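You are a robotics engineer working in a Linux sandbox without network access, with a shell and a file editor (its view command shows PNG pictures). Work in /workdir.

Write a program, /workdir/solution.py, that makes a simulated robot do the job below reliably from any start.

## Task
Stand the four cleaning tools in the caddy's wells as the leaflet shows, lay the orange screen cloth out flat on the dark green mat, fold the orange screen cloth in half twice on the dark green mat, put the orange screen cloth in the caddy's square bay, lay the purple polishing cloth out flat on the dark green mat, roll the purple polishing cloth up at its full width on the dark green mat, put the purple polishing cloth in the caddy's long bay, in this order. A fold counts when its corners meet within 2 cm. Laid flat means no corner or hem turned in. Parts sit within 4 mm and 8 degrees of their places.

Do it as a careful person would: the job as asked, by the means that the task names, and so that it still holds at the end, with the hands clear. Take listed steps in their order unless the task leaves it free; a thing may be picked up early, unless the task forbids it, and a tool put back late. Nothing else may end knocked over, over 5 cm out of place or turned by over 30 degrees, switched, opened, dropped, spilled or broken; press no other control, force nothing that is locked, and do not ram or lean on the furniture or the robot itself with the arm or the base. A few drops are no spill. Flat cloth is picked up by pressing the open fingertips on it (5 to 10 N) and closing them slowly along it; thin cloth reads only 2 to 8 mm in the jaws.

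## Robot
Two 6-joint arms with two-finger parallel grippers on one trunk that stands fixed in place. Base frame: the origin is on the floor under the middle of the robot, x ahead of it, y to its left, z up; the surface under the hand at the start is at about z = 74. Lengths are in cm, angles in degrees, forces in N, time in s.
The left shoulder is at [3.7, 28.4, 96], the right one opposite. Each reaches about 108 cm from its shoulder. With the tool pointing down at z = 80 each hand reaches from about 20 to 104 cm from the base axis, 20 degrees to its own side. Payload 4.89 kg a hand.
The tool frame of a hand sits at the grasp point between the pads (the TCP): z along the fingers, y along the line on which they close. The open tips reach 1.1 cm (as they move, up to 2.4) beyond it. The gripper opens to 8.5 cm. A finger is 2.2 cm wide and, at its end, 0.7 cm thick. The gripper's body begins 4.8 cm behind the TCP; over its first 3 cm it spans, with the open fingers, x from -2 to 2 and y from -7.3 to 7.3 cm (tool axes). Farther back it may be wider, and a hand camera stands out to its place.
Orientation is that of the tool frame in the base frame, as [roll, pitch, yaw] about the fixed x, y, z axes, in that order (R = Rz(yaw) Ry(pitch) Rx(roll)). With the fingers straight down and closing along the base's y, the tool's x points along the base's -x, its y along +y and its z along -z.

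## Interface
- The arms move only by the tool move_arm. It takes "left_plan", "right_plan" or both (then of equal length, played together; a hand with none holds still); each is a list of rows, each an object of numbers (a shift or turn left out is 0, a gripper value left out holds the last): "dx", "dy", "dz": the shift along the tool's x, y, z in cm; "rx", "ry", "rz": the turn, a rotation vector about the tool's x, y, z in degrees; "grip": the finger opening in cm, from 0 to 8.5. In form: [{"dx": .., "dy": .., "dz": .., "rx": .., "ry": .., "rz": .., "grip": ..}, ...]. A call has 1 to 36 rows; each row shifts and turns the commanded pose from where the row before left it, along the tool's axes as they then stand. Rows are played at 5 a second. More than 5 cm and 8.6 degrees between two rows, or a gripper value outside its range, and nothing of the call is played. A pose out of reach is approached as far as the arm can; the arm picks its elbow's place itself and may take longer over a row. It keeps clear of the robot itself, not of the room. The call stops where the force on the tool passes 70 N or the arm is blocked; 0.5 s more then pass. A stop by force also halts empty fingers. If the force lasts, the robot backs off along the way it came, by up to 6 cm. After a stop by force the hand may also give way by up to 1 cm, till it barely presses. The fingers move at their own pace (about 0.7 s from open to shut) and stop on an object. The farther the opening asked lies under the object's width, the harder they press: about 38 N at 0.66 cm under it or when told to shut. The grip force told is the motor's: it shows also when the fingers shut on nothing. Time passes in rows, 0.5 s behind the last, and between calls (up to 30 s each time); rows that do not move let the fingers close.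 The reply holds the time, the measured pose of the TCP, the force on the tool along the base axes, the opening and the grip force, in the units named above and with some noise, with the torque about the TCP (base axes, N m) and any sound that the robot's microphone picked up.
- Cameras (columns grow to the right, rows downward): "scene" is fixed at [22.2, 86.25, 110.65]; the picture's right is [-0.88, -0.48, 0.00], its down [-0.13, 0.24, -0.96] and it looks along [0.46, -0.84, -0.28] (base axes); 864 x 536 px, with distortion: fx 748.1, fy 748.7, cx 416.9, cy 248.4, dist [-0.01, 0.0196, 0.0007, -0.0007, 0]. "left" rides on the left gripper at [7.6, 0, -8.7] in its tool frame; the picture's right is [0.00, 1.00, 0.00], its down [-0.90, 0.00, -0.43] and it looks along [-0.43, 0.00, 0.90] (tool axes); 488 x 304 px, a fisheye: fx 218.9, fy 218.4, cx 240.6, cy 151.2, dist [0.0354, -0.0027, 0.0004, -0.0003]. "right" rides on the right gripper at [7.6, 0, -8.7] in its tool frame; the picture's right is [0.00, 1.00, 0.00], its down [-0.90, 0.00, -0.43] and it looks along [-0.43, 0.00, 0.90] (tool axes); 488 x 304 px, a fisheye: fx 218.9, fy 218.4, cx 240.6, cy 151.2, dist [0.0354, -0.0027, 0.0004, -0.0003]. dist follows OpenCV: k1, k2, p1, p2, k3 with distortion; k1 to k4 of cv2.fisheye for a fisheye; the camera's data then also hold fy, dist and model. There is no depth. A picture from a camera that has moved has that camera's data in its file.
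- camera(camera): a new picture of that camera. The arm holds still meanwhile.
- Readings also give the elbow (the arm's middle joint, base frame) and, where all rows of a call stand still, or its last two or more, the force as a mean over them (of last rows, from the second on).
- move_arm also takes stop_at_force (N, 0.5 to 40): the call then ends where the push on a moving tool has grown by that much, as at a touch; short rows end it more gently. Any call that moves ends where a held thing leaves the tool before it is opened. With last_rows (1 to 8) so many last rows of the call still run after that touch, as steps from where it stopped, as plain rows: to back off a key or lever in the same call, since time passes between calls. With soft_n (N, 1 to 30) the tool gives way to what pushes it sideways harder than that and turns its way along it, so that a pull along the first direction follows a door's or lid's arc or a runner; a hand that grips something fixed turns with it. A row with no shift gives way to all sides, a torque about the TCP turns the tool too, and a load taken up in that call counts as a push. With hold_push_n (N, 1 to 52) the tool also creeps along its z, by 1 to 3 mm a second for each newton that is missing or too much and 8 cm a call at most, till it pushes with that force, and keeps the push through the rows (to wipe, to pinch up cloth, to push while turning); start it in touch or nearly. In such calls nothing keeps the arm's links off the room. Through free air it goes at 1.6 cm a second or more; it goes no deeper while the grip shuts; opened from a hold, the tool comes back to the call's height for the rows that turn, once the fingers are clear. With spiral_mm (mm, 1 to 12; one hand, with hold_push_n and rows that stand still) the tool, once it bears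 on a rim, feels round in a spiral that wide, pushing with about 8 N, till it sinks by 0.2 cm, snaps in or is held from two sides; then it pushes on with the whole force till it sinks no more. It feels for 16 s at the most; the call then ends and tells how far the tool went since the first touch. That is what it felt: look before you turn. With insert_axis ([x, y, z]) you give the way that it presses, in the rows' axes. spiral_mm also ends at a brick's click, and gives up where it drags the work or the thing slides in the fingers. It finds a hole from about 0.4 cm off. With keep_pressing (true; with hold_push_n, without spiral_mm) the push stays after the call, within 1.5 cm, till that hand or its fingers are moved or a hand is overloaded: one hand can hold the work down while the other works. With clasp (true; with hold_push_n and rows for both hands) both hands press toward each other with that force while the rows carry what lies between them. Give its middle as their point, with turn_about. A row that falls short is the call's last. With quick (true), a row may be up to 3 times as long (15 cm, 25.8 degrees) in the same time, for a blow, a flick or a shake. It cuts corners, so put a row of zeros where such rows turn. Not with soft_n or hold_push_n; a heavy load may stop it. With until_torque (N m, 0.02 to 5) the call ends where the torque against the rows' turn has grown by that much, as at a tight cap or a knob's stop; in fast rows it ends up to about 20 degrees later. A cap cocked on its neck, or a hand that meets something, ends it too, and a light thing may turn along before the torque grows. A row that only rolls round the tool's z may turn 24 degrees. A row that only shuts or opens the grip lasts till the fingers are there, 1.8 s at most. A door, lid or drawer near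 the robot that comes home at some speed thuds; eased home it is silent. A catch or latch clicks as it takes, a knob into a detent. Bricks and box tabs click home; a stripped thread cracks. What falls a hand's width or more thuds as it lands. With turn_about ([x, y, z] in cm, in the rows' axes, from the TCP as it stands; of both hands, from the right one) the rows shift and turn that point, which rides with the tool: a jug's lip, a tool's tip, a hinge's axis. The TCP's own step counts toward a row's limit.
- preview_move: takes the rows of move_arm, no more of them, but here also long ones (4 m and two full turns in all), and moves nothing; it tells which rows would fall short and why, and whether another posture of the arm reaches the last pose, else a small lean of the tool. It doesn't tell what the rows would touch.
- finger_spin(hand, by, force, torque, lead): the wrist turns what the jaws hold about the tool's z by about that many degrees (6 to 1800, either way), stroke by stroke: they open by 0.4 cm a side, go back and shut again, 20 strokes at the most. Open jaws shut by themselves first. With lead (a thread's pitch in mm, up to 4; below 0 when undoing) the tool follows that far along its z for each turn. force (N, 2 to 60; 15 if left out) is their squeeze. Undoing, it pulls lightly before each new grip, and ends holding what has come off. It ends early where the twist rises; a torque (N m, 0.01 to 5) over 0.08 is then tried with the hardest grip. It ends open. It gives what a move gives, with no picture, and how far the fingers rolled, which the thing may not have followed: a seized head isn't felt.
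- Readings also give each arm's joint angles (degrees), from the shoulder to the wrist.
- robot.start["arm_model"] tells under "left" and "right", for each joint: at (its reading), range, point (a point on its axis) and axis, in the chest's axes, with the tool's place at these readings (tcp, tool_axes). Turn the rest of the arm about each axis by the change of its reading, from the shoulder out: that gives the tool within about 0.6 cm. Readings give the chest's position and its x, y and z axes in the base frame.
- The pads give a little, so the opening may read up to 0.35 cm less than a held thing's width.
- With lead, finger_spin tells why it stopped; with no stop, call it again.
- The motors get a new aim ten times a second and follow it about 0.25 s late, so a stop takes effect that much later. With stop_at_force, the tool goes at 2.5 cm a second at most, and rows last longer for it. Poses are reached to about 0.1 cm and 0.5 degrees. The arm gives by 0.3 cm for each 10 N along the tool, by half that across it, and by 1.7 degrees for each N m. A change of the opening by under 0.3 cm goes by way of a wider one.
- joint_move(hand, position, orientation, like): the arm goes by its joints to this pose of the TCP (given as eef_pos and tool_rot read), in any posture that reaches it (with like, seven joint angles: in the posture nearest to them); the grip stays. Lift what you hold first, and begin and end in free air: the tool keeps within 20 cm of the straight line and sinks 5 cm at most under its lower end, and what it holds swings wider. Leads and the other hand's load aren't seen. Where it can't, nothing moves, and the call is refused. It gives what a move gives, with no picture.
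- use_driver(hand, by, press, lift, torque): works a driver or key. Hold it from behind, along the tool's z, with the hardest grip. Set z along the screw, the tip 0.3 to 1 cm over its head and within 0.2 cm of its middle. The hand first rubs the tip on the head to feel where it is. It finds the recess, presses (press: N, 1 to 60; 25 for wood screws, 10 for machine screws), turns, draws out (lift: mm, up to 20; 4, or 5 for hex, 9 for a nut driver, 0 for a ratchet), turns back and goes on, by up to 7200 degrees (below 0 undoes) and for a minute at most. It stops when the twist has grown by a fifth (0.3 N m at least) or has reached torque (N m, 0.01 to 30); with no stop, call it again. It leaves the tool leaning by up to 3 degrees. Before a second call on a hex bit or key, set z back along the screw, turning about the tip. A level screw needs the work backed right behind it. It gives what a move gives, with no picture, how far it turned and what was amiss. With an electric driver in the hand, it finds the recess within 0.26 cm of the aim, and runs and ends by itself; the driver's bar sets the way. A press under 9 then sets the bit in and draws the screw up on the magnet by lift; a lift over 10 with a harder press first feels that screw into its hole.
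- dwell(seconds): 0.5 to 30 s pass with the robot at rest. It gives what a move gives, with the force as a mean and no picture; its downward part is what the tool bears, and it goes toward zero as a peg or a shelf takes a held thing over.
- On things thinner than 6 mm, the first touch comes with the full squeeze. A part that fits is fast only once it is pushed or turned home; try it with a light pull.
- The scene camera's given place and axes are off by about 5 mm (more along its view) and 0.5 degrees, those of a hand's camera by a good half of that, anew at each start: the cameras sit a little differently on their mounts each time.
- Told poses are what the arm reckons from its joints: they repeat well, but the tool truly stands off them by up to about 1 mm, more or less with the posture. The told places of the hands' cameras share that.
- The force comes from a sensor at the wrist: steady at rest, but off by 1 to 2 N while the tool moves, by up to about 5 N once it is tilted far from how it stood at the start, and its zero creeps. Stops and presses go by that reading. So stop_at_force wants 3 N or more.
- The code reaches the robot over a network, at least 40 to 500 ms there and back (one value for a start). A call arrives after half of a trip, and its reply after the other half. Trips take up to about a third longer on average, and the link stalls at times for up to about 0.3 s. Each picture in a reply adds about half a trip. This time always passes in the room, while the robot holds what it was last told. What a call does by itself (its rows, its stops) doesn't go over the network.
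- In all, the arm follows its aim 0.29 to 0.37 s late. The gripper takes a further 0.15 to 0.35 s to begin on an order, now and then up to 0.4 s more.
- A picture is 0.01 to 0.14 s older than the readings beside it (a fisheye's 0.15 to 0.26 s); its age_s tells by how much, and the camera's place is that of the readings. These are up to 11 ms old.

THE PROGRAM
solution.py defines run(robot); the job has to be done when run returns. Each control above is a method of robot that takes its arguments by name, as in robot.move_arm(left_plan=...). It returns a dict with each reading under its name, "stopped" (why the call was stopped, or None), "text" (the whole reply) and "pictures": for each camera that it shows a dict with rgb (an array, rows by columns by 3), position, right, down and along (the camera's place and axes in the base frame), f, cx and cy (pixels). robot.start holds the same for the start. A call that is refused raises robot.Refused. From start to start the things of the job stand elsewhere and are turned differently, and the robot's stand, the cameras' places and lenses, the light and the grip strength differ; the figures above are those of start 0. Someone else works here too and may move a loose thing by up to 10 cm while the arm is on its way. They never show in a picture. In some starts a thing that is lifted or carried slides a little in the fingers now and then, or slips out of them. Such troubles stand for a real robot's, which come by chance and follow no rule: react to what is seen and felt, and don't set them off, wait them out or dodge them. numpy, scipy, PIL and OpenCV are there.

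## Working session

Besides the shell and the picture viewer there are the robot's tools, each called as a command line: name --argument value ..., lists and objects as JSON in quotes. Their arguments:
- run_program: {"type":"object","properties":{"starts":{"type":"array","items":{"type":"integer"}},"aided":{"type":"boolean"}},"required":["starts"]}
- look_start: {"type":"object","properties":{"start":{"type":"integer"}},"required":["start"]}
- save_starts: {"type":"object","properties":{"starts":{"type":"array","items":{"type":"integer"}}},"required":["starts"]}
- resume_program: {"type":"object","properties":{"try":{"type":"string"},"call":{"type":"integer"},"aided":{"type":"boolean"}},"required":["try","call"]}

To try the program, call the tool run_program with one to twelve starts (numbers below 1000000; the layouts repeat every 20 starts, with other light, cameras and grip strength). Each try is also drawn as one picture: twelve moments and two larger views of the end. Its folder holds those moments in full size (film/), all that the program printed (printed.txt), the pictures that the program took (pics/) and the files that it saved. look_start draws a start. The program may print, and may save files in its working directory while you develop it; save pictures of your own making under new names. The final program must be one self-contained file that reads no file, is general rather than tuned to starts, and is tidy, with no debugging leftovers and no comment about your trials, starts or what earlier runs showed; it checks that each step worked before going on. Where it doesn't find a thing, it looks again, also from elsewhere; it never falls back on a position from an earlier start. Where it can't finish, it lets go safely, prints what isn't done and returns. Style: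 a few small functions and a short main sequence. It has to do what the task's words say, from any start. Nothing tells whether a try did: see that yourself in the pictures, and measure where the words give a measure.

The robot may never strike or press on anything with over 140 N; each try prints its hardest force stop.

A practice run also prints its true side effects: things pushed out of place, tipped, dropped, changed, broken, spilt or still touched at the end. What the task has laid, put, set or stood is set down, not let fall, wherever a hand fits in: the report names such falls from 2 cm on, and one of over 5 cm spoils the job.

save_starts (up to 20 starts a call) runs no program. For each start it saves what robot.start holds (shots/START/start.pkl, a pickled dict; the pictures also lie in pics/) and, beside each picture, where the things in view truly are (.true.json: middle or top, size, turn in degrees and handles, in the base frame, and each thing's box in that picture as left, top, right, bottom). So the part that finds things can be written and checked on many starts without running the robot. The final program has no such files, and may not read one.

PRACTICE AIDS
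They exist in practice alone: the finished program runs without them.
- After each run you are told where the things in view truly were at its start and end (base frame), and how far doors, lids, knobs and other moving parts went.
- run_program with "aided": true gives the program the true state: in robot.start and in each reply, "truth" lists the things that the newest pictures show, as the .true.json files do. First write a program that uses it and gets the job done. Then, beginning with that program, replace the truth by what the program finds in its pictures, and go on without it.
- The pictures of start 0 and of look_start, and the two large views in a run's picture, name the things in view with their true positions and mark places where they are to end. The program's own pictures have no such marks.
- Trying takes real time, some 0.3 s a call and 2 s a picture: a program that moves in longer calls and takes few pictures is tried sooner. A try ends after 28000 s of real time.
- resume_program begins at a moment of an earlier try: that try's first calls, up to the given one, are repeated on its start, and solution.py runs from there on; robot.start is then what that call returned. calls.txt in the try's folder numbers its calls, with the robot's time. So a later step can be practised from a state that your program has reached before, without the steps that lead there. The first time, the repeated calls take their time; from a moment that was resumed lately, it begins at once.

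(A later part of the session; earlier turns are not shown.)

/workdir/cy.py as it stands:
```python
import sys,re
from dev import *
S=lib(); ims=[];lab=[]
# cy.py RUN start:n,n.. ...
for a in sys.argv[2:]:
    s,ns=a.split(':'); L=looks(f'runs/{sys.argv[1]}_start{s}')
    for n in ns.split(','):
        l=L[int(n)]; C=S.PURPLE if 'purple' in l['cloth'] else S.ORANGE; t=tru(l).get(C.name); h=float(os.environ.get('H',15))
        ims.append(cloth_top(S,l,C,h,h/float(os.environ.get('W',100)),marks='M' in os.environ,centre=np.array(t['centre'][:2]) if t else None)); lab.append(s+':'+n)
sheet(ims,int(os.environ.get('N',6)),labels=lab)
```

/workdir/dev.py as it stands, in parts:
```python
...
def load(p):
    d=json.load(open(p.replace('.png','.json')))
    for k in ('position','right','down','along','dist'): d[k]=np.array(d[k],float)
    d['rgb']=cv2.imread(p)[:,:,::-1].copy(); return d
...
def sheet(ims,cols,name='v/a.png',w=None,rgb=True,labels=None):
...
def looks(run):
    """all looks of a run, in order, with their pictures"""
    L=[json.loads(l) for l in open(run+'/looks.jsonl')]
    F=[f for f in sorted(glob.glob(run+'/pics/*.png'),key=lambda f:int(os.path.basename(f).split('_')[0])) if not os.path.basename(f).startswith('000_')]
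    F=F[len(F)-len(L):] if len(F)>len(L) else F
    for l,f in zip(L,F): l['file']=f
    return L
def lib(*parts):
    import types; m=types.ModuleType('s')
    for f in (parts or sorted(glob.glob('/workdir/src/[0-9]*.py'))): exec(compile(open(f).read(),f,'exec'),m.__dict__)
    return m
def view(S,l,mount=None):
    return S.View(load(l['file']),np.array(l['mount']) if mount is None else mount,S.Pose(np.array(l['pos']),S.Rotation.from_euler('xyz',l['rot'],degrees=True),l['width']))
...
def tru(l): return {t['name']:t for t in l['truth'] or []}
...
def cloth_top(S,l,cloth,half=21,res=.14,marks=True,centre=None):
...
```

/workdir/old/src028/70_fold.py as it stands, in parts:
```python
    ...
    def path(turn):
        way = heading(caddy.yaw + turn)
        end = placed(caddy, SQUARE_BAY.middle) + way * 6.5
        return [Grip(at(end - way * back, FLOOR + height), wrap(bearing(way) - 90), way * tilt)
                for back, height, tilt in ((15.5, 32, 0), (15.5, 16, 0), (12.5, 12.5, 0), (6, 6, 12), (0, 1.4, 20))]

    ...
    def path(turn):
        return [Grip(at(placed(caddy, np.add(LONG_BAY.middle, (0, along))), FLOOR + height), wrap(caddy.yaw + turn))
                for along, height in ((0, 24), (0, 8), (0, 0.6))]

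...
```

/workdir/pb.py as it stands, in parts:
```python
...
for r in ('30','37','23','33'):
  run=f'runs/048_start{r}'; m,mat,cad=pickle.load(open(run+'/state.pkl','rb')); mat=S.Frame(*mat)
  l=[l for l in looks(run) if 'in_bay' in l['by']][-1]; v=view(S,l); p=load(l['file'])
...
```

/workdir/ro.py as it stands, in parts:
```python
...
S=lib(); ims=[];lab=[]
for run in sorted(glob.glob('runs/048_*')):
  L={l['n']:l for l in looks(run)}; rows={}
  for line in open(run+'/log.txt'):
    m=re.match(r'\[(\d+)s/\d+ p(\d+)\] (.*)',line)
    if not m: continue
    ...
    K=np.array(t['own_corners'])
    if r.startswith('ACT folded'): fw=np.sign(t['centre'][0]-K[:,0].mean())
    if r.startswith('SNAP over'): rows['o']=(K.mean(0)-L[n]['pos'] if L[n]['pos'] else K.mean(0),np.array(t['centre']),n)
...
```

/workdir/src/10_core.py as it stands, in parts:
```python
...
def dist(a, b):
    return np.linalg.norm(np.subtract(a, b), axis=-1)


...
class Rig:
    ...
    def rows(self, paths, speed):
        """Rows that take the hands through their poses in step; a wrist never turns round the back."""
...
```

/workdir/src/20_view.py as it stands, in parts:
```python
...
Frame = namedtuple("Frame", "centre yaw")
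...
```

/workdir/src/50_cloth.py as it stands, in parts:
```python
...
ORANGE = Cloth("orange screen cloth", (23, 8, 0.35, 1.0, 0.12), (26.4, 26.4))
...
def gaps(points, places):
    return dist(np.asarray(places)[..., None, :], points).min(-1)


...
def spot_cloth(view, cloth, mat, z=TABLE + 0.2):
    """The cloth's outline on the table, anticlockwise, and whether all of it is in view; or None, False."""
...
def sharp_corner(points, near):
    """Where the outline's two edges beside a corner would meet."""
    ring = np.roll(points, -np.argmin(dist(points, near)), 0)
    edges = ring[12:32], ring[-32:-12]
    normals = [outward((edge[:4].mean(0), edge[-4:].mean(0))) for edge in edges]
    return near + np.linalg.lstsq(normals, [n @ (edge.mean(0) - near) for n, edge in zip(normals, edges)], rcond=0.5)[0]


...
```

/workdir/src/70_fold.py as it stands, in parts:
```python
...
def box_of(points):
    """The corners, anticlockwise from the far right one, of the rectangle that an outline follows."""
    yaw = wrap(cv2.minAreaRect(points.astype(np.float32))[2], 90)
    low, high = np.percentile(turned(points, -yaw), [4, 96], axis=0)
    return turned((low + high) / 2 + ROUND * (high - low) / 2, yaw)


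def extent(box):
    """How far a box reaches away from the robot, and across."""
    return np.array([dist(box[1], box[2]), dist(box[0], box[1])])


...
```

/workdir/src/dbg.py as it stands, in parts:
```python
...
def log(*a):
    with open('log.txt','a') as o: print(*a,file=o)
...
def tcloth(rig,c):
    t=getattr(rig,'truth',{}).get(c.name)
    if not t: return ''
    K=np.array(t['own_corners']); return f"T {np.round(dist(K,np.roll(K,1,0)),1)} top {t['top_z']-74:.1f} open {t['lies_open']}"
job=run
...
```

View /workdir/v/a.png

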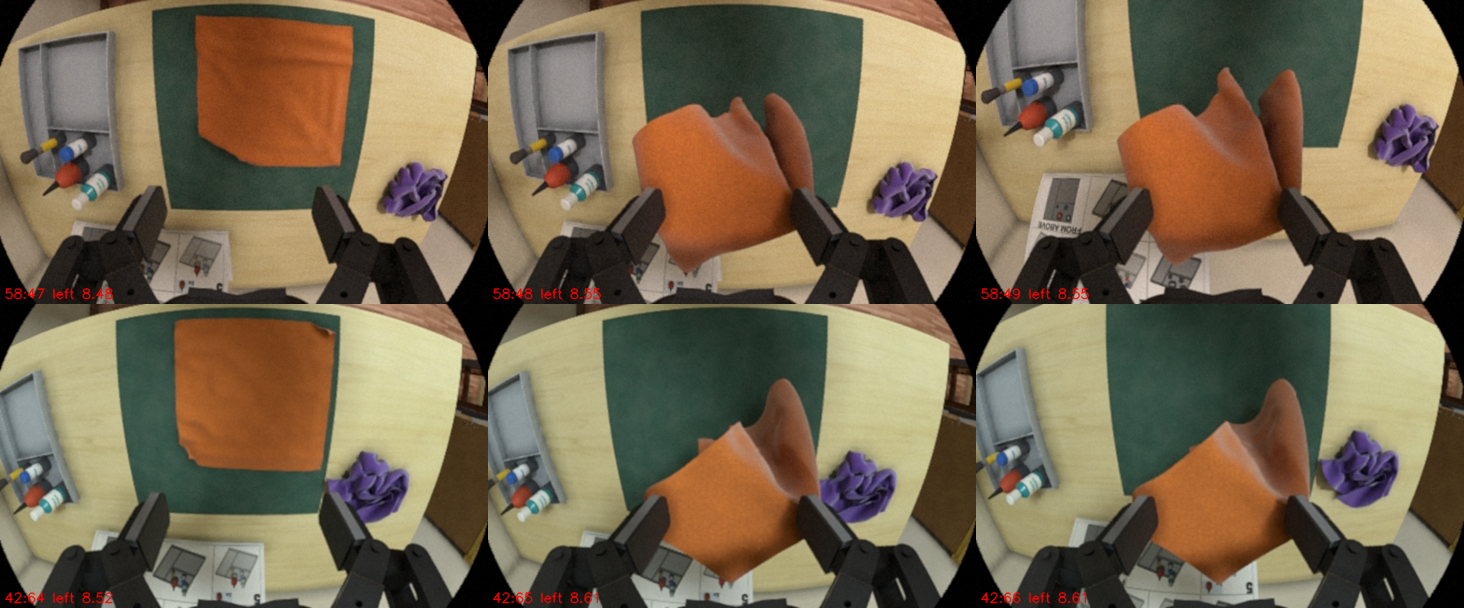

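```bash
cd /workdir && python3 lc.py 048 folded,bay | cut -c1-120 | grep -B1 " bay" | grep -v '^--'; python3 cy.py 057 40:48,52 49:50,54,80,84 51:74,78 52:52,56 55:72,76 56:47,51,77,81,106,110 59:74,78,101,105
```

```text
   68 fold (-0.2,0.7,0.7) (0.2,0.7,0.9) (0.2,-0.5,1.8) 1.3/1.9 [0.84]
       74 bay (-9.6,1.9,2.9) | (0.8,0.6,1.1) (4.2,6.0,-2.4) (4.5,4.5,-1.8) 7.3/7.7 [0.31] 5
   45 fold (-0.2,0.2,0.6) (0.4,1.1,2.4) (1.0,-4.7,1.6) 5.8/5.9 [0.85]
       51 bay (-9.5,1.2,2.7) | (0.6,2.1,-0.3) (1.9,2.7,0.5) (2.0,2.5,0.8) 3.3/3.3 [0.35] 4.2
   68 fold (-1.1,-0.8,-0.2) (-0.3,1.3,1.3) (-0.5,-0.5,1.0) 2.2/2.7 [0.4]
       74 bay (-6.8,5.0,0.3) | (-0.7,-0.5,0.5) (0.7,0.8,0.6) (0.4,0.2,0.6) 1.9/1.9 [0.35] 5
   46 fold (0.0,0.2,0.2) (0.4,1.5,0.4) (-0.1,-0.2,1.7) 1.8/2.2 [0.44]
       52 bay (-6.0,6.5,0.2) | (0.1,0.3,0.2) (0.8,1.3,0.1) (-0.4,-0.5,1.0) 2.1/2.3 [0.36] 4.2
   46 fold (-0.1,-0.5,0.1) (3.2,1.2,1.1) (1.4,-1.4,4.2) 3.7/4.6 [0.41]
       52 bay (-8.6,3.0,1.6) | (0.2,0.4,0.0) (0.4,2.0,-0.2) (0.3,0.1,0.4) 2.1/2.1 [0.41] 5
   72 fold (0.5,0.4,0.0) (1.3,1.4,1.3) (2.0,0.9,1.7) 2.2/2.8 [0.44]
       78 bay (-8.8,2.1,2.8) | (-0.2,1.2,-0.1) (0.4,3.0,-0.5) (0.2,2.1,-0.5) 3.1/3.1 [0.41] 4.2
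   46 fold (-0.7,-0.6,0.6) (1.4,1.9,0.5) (1.1,-0.2,1.4) 3.3/3.3 [0.87]
       52 bay (-6.1,6.2,0.1) | (-0.2,0.9,0.4) (-0.5,0.6,1.4) (-1.0,-0.5,1.5) 1.6/2.0 [0.36] 4.2
   68 fold (-0.3,-0.3,0.3) (0.2,0.4,1.1) (0.2,-2.1,2.2) 2.5/3.0 [0.39]
       74 bay (-9.3,-0.7,3.9) | (0.4,1.4,0.3) (0.5,3.8,-1.5) (0.8,2.3,-1.3) 3.8/4.1 [0.39] 5
   90 fold (-1.6,4.3,0.0) (-1.1,4.1,0.1) (-0.6,3.8,0.7) 4.6/4.6 [0.39]
       96 bay (-7.7,8.0,0.1) | (1.9,0.5,2.0) (2.9,0.6,2.1) (2.4,-0.1,1.7) 3.0/3.6 [0.28] 4.2
   50 fold (-0.0,-1.0,1.4) (2.7,0.1,0.4) (0.3,-2.8,3.1) 3.8/4.6 [0.48]
       56 bay (-8.5,1.2,3.6) | (1.5,2.3,-1.0) (3.1,5.7,-3.5) (2.0,3.6,-0.5) 6.5/7.4 [0.32] 4.2
   91 fold (-0.3,0.0,0.1) (1.0,-3.5,-0.5) (0.8,-1.7,2.6) 3.7/3.8 [0.32]
       97 bay (-8.8,4.3,3.3) | (0.0,0.9,0.0) (2.3,-0.6,-2.8) (1.8,-1.2,-1.5) 2.7/3.9 [0.38] 5
   60 fold (-2.2,0.1,-0.4) (-2.4,0.1,1.3) (-1.9,-2.5,1.4) 3.1/3.4 [0.46]
       66 bay (-8.7,1.5,2.3) | (-1.4,0.9,1.0) (0.1,3.5,-0.9) (1.2,0.5,-0.5) 3.5/3.6 [0.34] 5
   91 fold (-0.1,-0.1,0.3) (1.2,1.0,0.6) (0.7,-1.2,1.2) 2.3/2.3 [0.46]
       97 bay (-8.2,0.1,3.7) | (0.2,1.6,0.0) (0.6,3.8,-1.8) (0.8,3.3,-1.7) 3.8/4.2 [0.42] 4.2
   55 fold (-0.3,0.6,0.1) (5.8,-0.7,0.5) (3.3,0.9,2.4) 6.2/6.2 [0.31]
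       61 bay (-6.8,7.1,0.4) | (0.9,0.7,-0.3) (7.2,-2.1,0.1) (5.6,0.9,1.5) 7.5/7.5 [0.39] 5
   105 fold (-0.6,-1.5,0.3) (3.6,1.5,0.4) (0.9,-1.1,0.7) 5.2/5.2 [0.31]
       111 bay (-9.0,0.3,4.6) | (0.2,0.1,0.0) (5.3,8.3,-4.5) (2.1,4.8,-3.8) 9.8/10.8 [0.36] 4.2
   47 fold (-1.3,1.4,0.6) (-1.2,2.1,1.3) (-1.0,1.6,2.0) 2.4/2.7 [0.52]
       53 bay (-8.7,4.0,2.3) | (0.1,1.6,-1.2) (0.5,1.6,-0.2) (0.1,0.9,0.0) 1.7/2.0 [0.52] 4.2
   64 fold (-0.4,0.4,0.2) (1.7,0.5,1.7) (2.6,-2.2,3.3) 4.0/5.0 [0.46]
       70 bay (-8.5,4.3,1.4) | (0.7,1.8,-0.2) (3.6,2.9,0.2) (5.8,0.7,0.3) 5.9/5.9 [0.34] 5
   48 fold (2.0,1.1,0.7) (2.5,1.6,0.9) (2.2,1.0,1.8) 3.0/3.1 [0.6]
       54 bay (-8.9,4.9,2.3) | (1.9,2.0,-1.7) (4.7,3.4,-1.8) (4.0,2.9,-1.6) 5.8/6.1 [0.28] 4.2
   78 fold (-0.1,0.5,0.7) (1.7,-0.1,1.5) (0.7,1.1,1.7) 1.9/2.3 [0.32]
       84 bay (-8.7,0.3,2.9) | (-0.0,2.3,-0.1) (1.9,2.9,-1.3) (1.1,3.2,-0.7) 3.5/3.7 [0.52] 5
   103 fold (2.0,2.9,-0.3) (2.7,0.3,0.6) (3.3,2.1,-0.1) 3.9/3.9 [0.32]
       109 bay (-8.2,3.6,1.0) | (2.8,3.0,-0.9) (2.4,1.2,0.0) (2.2,2.1,-0.7) 4.1/4.2 [0.52] 4.2
   49 fold (-1.0,1.2,0.1) (-0.8,1.7,0.4) (-0.9,-0.8,2.6) 2.5/3.3 [0.33]
       55 bay (-7.5,2.7,1.6) | (0.2,3.2,-1.3) (2.5,4.8,-0.6) (2.3,3.1,0.0) 5.4/5.4 [0.33] 5
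```

View /workdir/v/a.png

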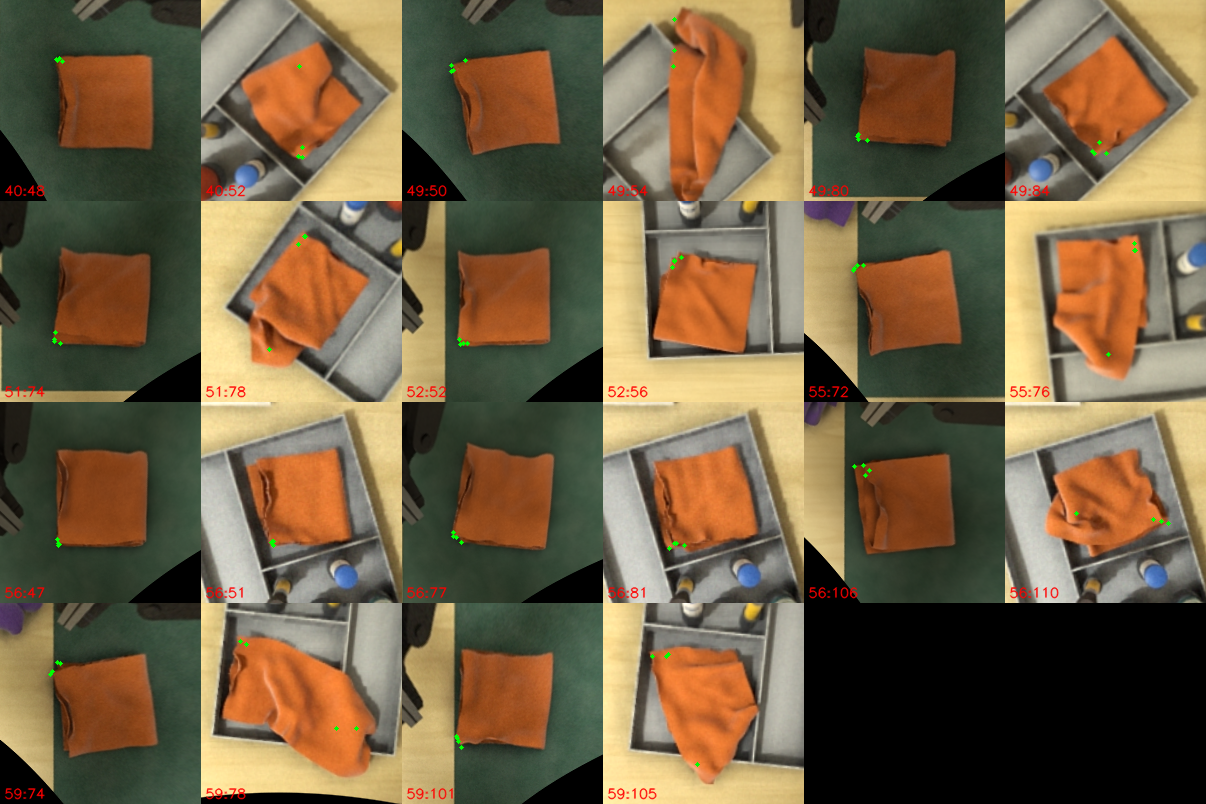

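```bash
cd /workdir && grep -h "ACT bay" runs/057_start5[26]/log.txt | cut -c1-170; W=125 H=17 N=6 python3 cy.py 057 40:76,77 49:45,46 51:48,49 51:97,98 53:94,95 54:50,51 54:109,110 56:72,73 56:101,102 52:47,48 56:42,43 55:44,45; cat dev.py | head -60
```

```text
[613s/952 p57] ACT bay [8.47, 8.83] [14.1, 13.33] [0.32, 2.02, 0.53, 0.41] TF [0.2 1.  1.  1.5 1.6 2.4] top 3.6
[466s/801 p52] ACT bay [7.38, 8.61] [13.82, 13.73] [0.46, 0.81, 2.19, 0.3] TF [0.3 1.  1.2 1.5 2.3 2.5] top 3.4
[978s/1838 p82] ACT bay [7.88, 8.27] [14.18, 13.69] [1.01, 1.25, 1.06, 0.72] TF [0.5 2.1 2.3 2.6 2.6 2.9] top 3.1
[1435s/2662 p111] ACT bay [10.65, 8.2] [16.51, 13.33] [1.26, 3.09, 3.2, 0.8] TF [ 1.8  2.1  2.4 11.7 13.  14. ] top 4.7
import json,cv2,numpy as np,glob,os,pickle
def load(p):
    d=json.load(open(p.replace('.png','.json')))
    for k in ('position','right','down','along','dist'): d[k]=np.array(d[k],float)
    d['rgb']=cv2.imread(p)[:,:,::-1].copy(); return d
def proj(pic,P):
    P=np.asarray(P,float); q=(P-pic['position'])@np.array([pic['right'],pic['down'],pic['along']]).T
    k=pic['dist']
    if pic['model']=='fisheye':
        r=np.hypot(q[...,0],q[...,1])+1e-9; t=np.arctan2(r,q[...,2]); t2=t*t
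        s=t*(1+t2*(k[0]+t2*(k[1]+t2*(k[2]+t2*k[3]))))/r; x,y=q[...,0]*s,q[...,1]*s
    else:
        a,b=q[...,0]/q[...,2],q[...,1]/q[...,2]; r=a*a+b*b; s=1+r*(k[0]+r*(k[1]+r*k[4]))
        x=a*s+2*k[2]*a*b+k[3]*(r+2*a*a); y=b*s+k[2]*(r+2*b*b)+2*k[3]*a*b
    return np.stack([pic['cx']+pic['f']*x,pic['cy']+pic['fy']*y],-1)
def top(pic,c,half,z,res=0.05,yaw=0):
    """up = +x, left = +y"""
    g=np.arange(half,-half,-res); X,Y=np.meshgrid(g,g,indexing='ij'); a=np.radians(yaw)
    P=np.stack([c[0]+X*np.cos(a)-Y*np.sin(a),c[1]+X*np.sin(a)+Y*np.cos(a),0*X+z],-1)
    uv=proj(pic,P).astype(np.float32)
    return cv2.remap(pic['rgb'],uv[...,0],uv[...,1],cv2.INTER_CUBIC)
def sheet(ims,cols,name='v/a.png',w=None,rgb=True,labels=None):
    if w: ims=[cv2.resize(i,(w,int(round(i.shape[0]*w/i.shape[1]))),interpolation=cv2.INTER_AREA) for i in ims]
    H=max(i.shape[0] for i in ims);W=max(i.shape[1] for i in ims)
    rows=-(-len(ims)//cols); o=np.zeros((rows*H,cols*W,3),np.uint8)
    for k,i in enumerate(ims):
        if i.ndim==2: i=np.dstack([i]*3)
        o[k//cols*H:k//cols*H+i.shape[0],k%cols*W:k%cols*W+i.shape[1]]=i
        if labels: cv2.putText(o,str(labels[k]),(k%cols*W+4,k//cols*H+H-6),0,.45,(255,0,0),1,cv2.LINE_AA)
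    cv2.imwrite(name,o[:,:,::-1] if rgb else o)
def looks(run):
    """all looks of a run, in order, with their pictures"""
    L=[json.loads(l) for l in open(run+'/looks.jsonl')]
    F=[f for f in sorted(glob.glob(run+'/pics/*.png'),key=lambda f:int(os.path.basename(f).split('_')[0])) if not os.path.basename(f).startswith('000_')]
    F=F[len(F)-len(L):] if len(F)>len(L) else F
    for l,f in zip(L,F): l['file']=f
    return L
def lib(*parts):
    import types; m=types.ModuleType('s')
    for f in (parts or sorted(glob.glob('/workdir/src/[0-9]*.py'))): exec(compile(open(f).read(),f,'exec'),m.__dict__)
    return m
def view(S,l,mount=None):
    return S.View(load(l['file']),np.array(l['mount']) if mount is None else mount,S.Pose(np.array(l['pos']),S.Rotation.from_euler('xyz',l['rot'],degrees=True),l['width']))
def u8(v): return np.clip(v.rgb,0,255).astype(np.uint8)
def tru(l): return {t['name']:t for t in l['truth'] or []}
np.set_printoptions(precision=2,suppress=True,linewidth=200)
def cloth_top(S,l,cloth,half=21,res=.14,marks=True,centre=None):
    v=view(S,l); P,whole=S.spot_cloth(v,cloth,S.Frame(np.array([55.,5]),0)); c=centre if centre is not None else (S.middle_of(P) if P is not None else v.eye[:2])
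    G=S.grid(c,half,res)[::-1,::-1]; im=np.clip(S.sample(v.rgb,v.pixels(S.at(G,74.2)))*(1.1 if cloth is S.ORANGE else 1.5),0,255).astype(np.uint8)
    px=lambda p:tuple(np.round(((c+half-np.array(p)[:2])/res)[::-1]).astype(int).tolist())
    if marks and P is not None:
        for p in P[::3]: cv2.circle(im,px(p),0,(255,255,255))
        if S.area(P)>.6*np.prod(cloth.size):
            K=S.spread_corners(P,cloth.size); cv2.polylines(im,[np.array([px(k) for k in K])],True,(255,255,0))
    t=tru(l).get(cloth.name)
    if t:
        for k in t['own_corners']: cv2.circle(im,px(k),2,(0,255,0),-1)
    return im
```

View /workdir/v/a.png

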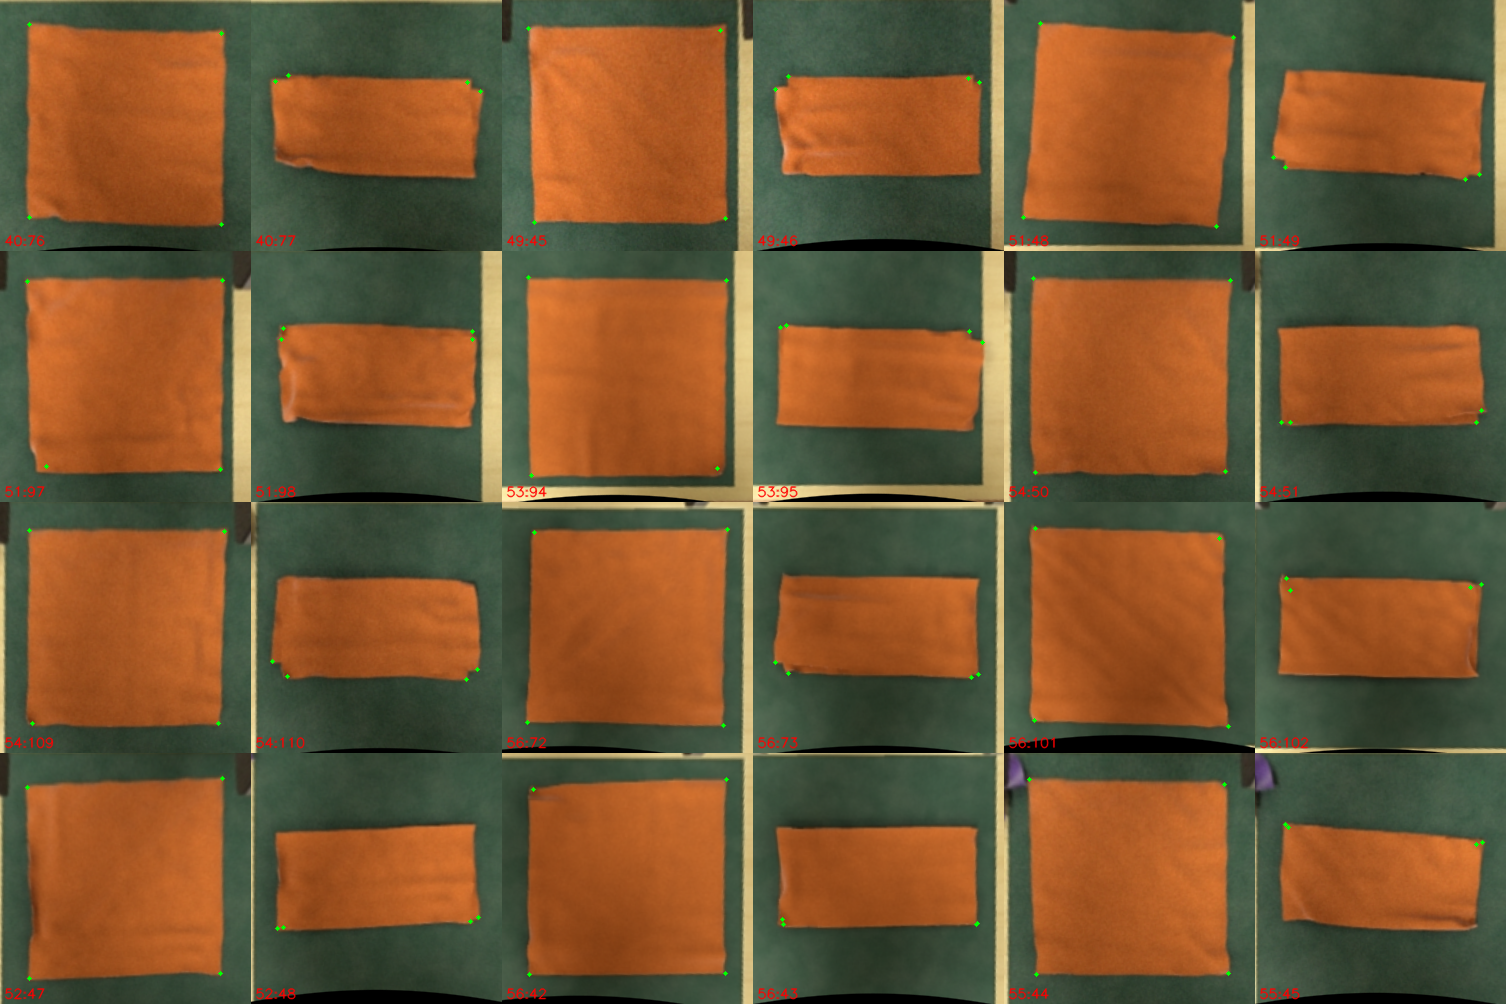

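```bash
cd /workdir && cat > f1.py <<'E'
import sys,re
from dev import *
S=lib(); rows=[]
for run in sorted(glob.glob('runs/048_*')+glob.glob('runs/057_*')+glob.glob('runs/06*_*')):
  L={l['n']:l for l in looks(run)}; flat=None
  if not os.path.exists(run+'/state.pkl'): continue
  mat=S.Frame(*pickle.load(open(run+'/state.pkl','rb'))[1])
  for line in open(run+'/log.txt'):
    m=re.match(r'\[(\d+)s/\d+ p(\d+)\] (.*)',line)
    if not m: continue
    n=int(m[2])-1; r=m[3]
    if r.startswith('FLAT') and L[n]['cloth']==S.ORANGE.name: flat=n
    if r.startswith('pinched'): pin=eval(r[8:].replace('] [','],['))
    if r.startswith('ACT folded') and flat is not None:
        t0,t1=(tru(L[k])[S.ORANGE.name] for k in (flat,n)); F=np.array(t0['own_corners']); K=np.array(t1['own_corners'])
        P,_=S.spot_cloth(view(S,L[flat]),S.ORANGE,mat); Q,_=S.spot_cloth(view(S,L[n]),S.ORANGE,mat); flat=None
        if t1['lies_open']>.7: continue
        C=np.array([S.sharp_corner(P,c) for c in S.box_of(P)]); o=[int(np.argmin(S.dist(F[:,:2],c))) for c in C]; F=F[o];K=K[o]
        fw=np.sign(t1['centre'][0]-K[:,0].mean())
        res=[]
        for (a,b),w,z in zip(((1,2),(0,3)),*pin):
            e=((C[a]+C[b])/2-(F[a,:2]+F[b,:2])/2)[0]*fw; top,bot=(b,a) if fw>0 else (a,b)
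            res+=[e,(K[top]-K[bot])[0]*fw,(K[top]-K[bot])[1],w,z]
        B=S.box_of(Q); g=S.gaps(Q,B); g=g[[2,3]] if fw>0 else g[[1,0]]
        rows.append([int(run[5:8]),int(run.split('start')[1]),fw,(C.mean(0)[0]-t0['centre'][0])*fw,abs(S.dist(C[0],C[2])-S.dist(C[1],C[3]))]+res+list(S.extent(B))+list(g))
R=np.array(rows); np.save('f1.npy',R)
print('run st fw ec diag | eL Lx Ly w z | eR Rx Ry w z | ext gaps')
for r in R: print(*[f'{x:.0f}' for x in r[:3]],*[f'{x:.1f}' for x in r[3:5]],'|',*[f'{x:5.1f}' for x in r[5:8]],f'{r[8]:.2f}','|',*[f'{x:5.1f}' for x in r[10:13]],f'{r[13]:.2f}','|',*[f'{x:.1f}' for x in r[15:]])
E
python3 f1.py
```

```text
run st fw ec diag | eL Lx Ly w z | eR Rx Ry w z | ext gaps
48 21 1 -0.0 1.8 |   0.2  -0.2   0.8 0.19 |   0.0  -0.5   0.9 0.19 | 13.7 27.2 0.6 0.7
48 22 1 0.2 0.9 |   0.1  -0.1   0.3 0.20 |   0.2  -0.5   0.4 0.20 | 13.8 27.2 0.6 0.6
48 22 1 -0.1 0.3 |   0.2  -1.2  -0.8 0.25 |  -0.2   0.1  -0.3 0.20 | 13.7 27.3 1.0 0.5
48 23 1 -0.1 0.5 |  -0.0   0.1   0.2 0.20 |  -0.2   0.0  -0.1 0.20 | 13.8 27.1 0.8 0.6
48 24 -1 0.3 0.0 |  -0.0  -0.1  -0.5 0.20 |   0.5   0.1   0.1 0.20 | 13.6 27.0 0.6 0.5
48 24 -1 -0.0 0.5 |  -0.2   0.4   0.6 0.20 |  -0.3  -0.7   0.6 0.20 | 13.4 27.4 0.6 0.8
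48 26 -1 0.1 0.4 |  -0.1  -0.8  -0.6 0.39 |   0.8  -1.0   0.4 0.20 | 13.9 27.3 0.5 0.7
48 26 1 0.0 0.0 |   0.2  -0.3  -0.3 0.25 |  -0.2   0.0   0.8 0.25 | 13.8 27.1 0.6 1.1
48 26 1 -0.2 0.0 |  -0.2  -2.0   2.8 0.20 |  -0.1  -0.4   0.8 0.25 | 13.7 26.7 0.4 0.9
48 27 -1 -0.2 2.0 |  -0.6  -0.0  -1.2 0.19 |  -0.2   2.3   0.3 0.19 | 13.8 26.9 0.8 0.4
48 27 1 -0.1 1.5 |  -0.1  -0.3   0.0 0.19 |  -0.4   0.2   5.4 0.16 | 13.5 26.9 0.5 0.4
48 28 1 0.3 0.2 |   0.1  -2.2   0.2 0.19 |   0.3  -0.7  -0.6 0.19 | 13.6 27.1 0.4 0.5
48 28 1 0.0 0.5 |  -0.0  -0.1  -0.2 0.23 |  -0.2   0.4  -0.1 0.23 | 13.7 26.8 0.9 0.9
48 29 1 -0.1 1.6 |  -0.2  -0.2   0.8 0.21 |  -0.1  -1.5   1.8 0.21 | 13.8 27.5 0.6 1.3
48 29 1 -0.0 0.1 |   0.0  -0.4  -1.5 0.23 |  -0.2   1.9  -1.4 0.21 | 13.5 27.6 0.6 1.4
48 30 1 0.1 0.2 |   0.3  -1.1   1.6 0.20 |   0.1  -0.3   0.5 0.20 | 13.7 27.2 0.5 0.3
48 33 1 -0.2 1.1 |   0.0  -0.4   0.5 0.19 |   0.0   1.5   0.5 0.19 | 13.5 26.9 0.4 0.2
48 34 1 -0.2 1.3 |   0.0   2.1   1.0 0.40 |  -0.2   0.4   1.0 0.24 | 14.2 27.6 1.0 1.1
48 34 1 0.0 1.8 |   0.3  -0.3   0.5 0.20 |  -0.6   0.8   2.0 0.24 | 13.7 27.2 0.5 0.8
48 34 -1 -0.1 2.5 |  -0.1   2.1   2.9 0.28 |  -0.7   0.4   2.1 0.24 | 13.6 28.0 2.0 1.3
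48 37 1 -0.1 0.7 |   0.3  -1.0   1.3 0.20 |  -0.3   0.4   0.4 0.20 | 13.6 26.9 0.6 0.6
57 40 -1 -0.1 2.5 |  -0.0  -0.5   0.5 0.28 |   0.1  -0.3   1.1 0.25 | 13.6 27.2 0.4 0.6
57 40 -1 -0.2 2.0 |  -0.4   0.8   1.9 0.20 |   0.2  -1.3   1.7 0.20 | 13.5 28.3 0.8 1.3
57 45 1 0.1 2.4 |   0.6  -1.0   1.4 0.24 |  -0.3   0.5   0.9 0.20 | 13.7 27.4 1.0 0.6
57 45 1 0.3 0.9 |   0.0  -0.2   0.1 0.20 |   0.2  -0.3   0.7 0.20 | 13.6 27.2 0.8 0.5
57 49 -1 -0.1 1.4 |  -0.2   1.7   1.7 0.20 |   0.1  -0.6   1.5 0.23 | 13.7 27.7 1.5 0.9
57 49 1 0.4 0.2 |  -0.0   0.3   0.4 0.20 |   0.1   0.1   1.0 0.20 | 13.7 27.2 0.9 0.8
57 51 1 0.2 1.5 |   0.1   1.4   1.6 0.20 |   0.5  -0.7   1.8 0.25 | 13.6 28.0 1.3 0.7
57 51 1 0.0 1.5 |  -0.2   0.0   1.0 0.20 |   0.3  -1.1   1.1 0.20 | 13.7 27.4 0.5 1.0
57 51 -1 -0.3 0.3 |  -0.0   1.4   0.3 0.20 |  -0.1   1.1  -0.1 0.20 | 13.6 26.8 0.7 1.0
57 52 1 -0.1 1.9 |  -0.1  -0.2   0.8 0.20 |   0.1  -0.6   1.1 0.20 | 13.6 27.4 0.3 0.6
57 52 1 0.3 0.3 |   0.1  -0.2  -0.2 0.20 |   0.2   0.4   0.7 0.20 | 13.7 27.0 0.8 0.7
57 53 -1 -0.2 0.4 |   0.0  -1.9   3.7 0.48 |   0.1  -0.7   1.4 0.20 | 13.6 27.5 1.2 0.7
57 53 -1 0.1 0.1 |   0.0  -0.3  -0.8 0.20 |   0.4   1.5  -1.7 0.20 | 13.7 27.7 0.4 1.4
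57 54 1 -0.1 0.1 |  -0.1   0.0  -1.1 0.20 |  -0.2   1.7  -0.7 0.24 | 13.7 27.6 0.6 0.8
57 54 1 -0.0 1.3 |  -0.1  -0.2   0.7 0.20 |   0.0  -0.4   0.5 0.20 | 13.7 27.3 0.5 0.6
57 54 1 0.1 0.2 |   0.1  -2.1  -2.1 0.20 |  -0.0   1.4  -1.5 0.20 | 13.8 28.1 1.6 1.5
57 55 -1 -0.2 1.5 |  -0.2  -0.5   0.4 0.16 |  -0.1   0.3   0.8 0.20 | 13.4 27.1 0.2 0.2
57 55 -1 0.1 1.6 |  -0.1  -0.1   1.0 0.20 |  -0.1   0.2   2.0 0.32 | 13.6 27.4 0.3 1.1
57 56 1 0.0 0.7 |   0.2  -0.6  -0.2 0.21 |  -0.0  -0.2   0.2 0.21 | 13.7 27.0 0.5 0.5
57 56 1 0.2 0.7 |   0.2   1.4   1.7 0.21 |   0.1  -0.4   1.0 0.21 | 13.7 27.5 1.5 0.6
57 56 -1 -0.1 1.6 |  -0.1  -1.7   0.6 0.39 |  -0.3   0.4   1.4 0.21 | 13.6 27.1 0.3 0.8
57 59 1 0.0 0.1 |   0.3  -0.6   0.2 0.21 |   0.1  -0.2  -0.3 0.21 | 13.8 27.1 0.7 0.7
57 59 -1 0.1 0.9 |   0.4  -0.0   0.7 0.24 |  -0.4   0.6   1.7 0.21 | 13.7 27.3 0.1 0.5
57 59 1 -0.3 0.4 |   0.5  -0.4  -0.1 0.24 |  -0.6   1.1   1.2 0.21 | 13.4 26.8 0.3 0.2
```

```bash
cd /workdir; python3 - <<'E'
from dev import *
S=lib(); ims=[];lab=[]
for s,n in ((49,46),(51,49),(56,73),(54,110),(53,95),(54,51)):
    l=looks(f'runs/057_start{s}')[n]; t=tru(l)[S.ORANGE.name]
    im=cloth_top(S,l,S.ORANGE,16,0.05,marks=False,centre=np.array(t['centre'][:2]))[140:-140]
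    g=cv2.GaussianBlur(im[...,0].astype(np.float32),(0,0),1.5); m=np.median(g[100:260,100:540]); e=np.clip((g-m)*4+140,0,255).astype(np.uint8)
    o=np.dstack([e]*3); o[(im[...,1]==255)&(im[...,0]==0)]=(0,255,0); ims.append(o); lab.append(f'{s}:{n}')
sheet(ims,2,labels=lab)
E
```

```text
(no output)
```

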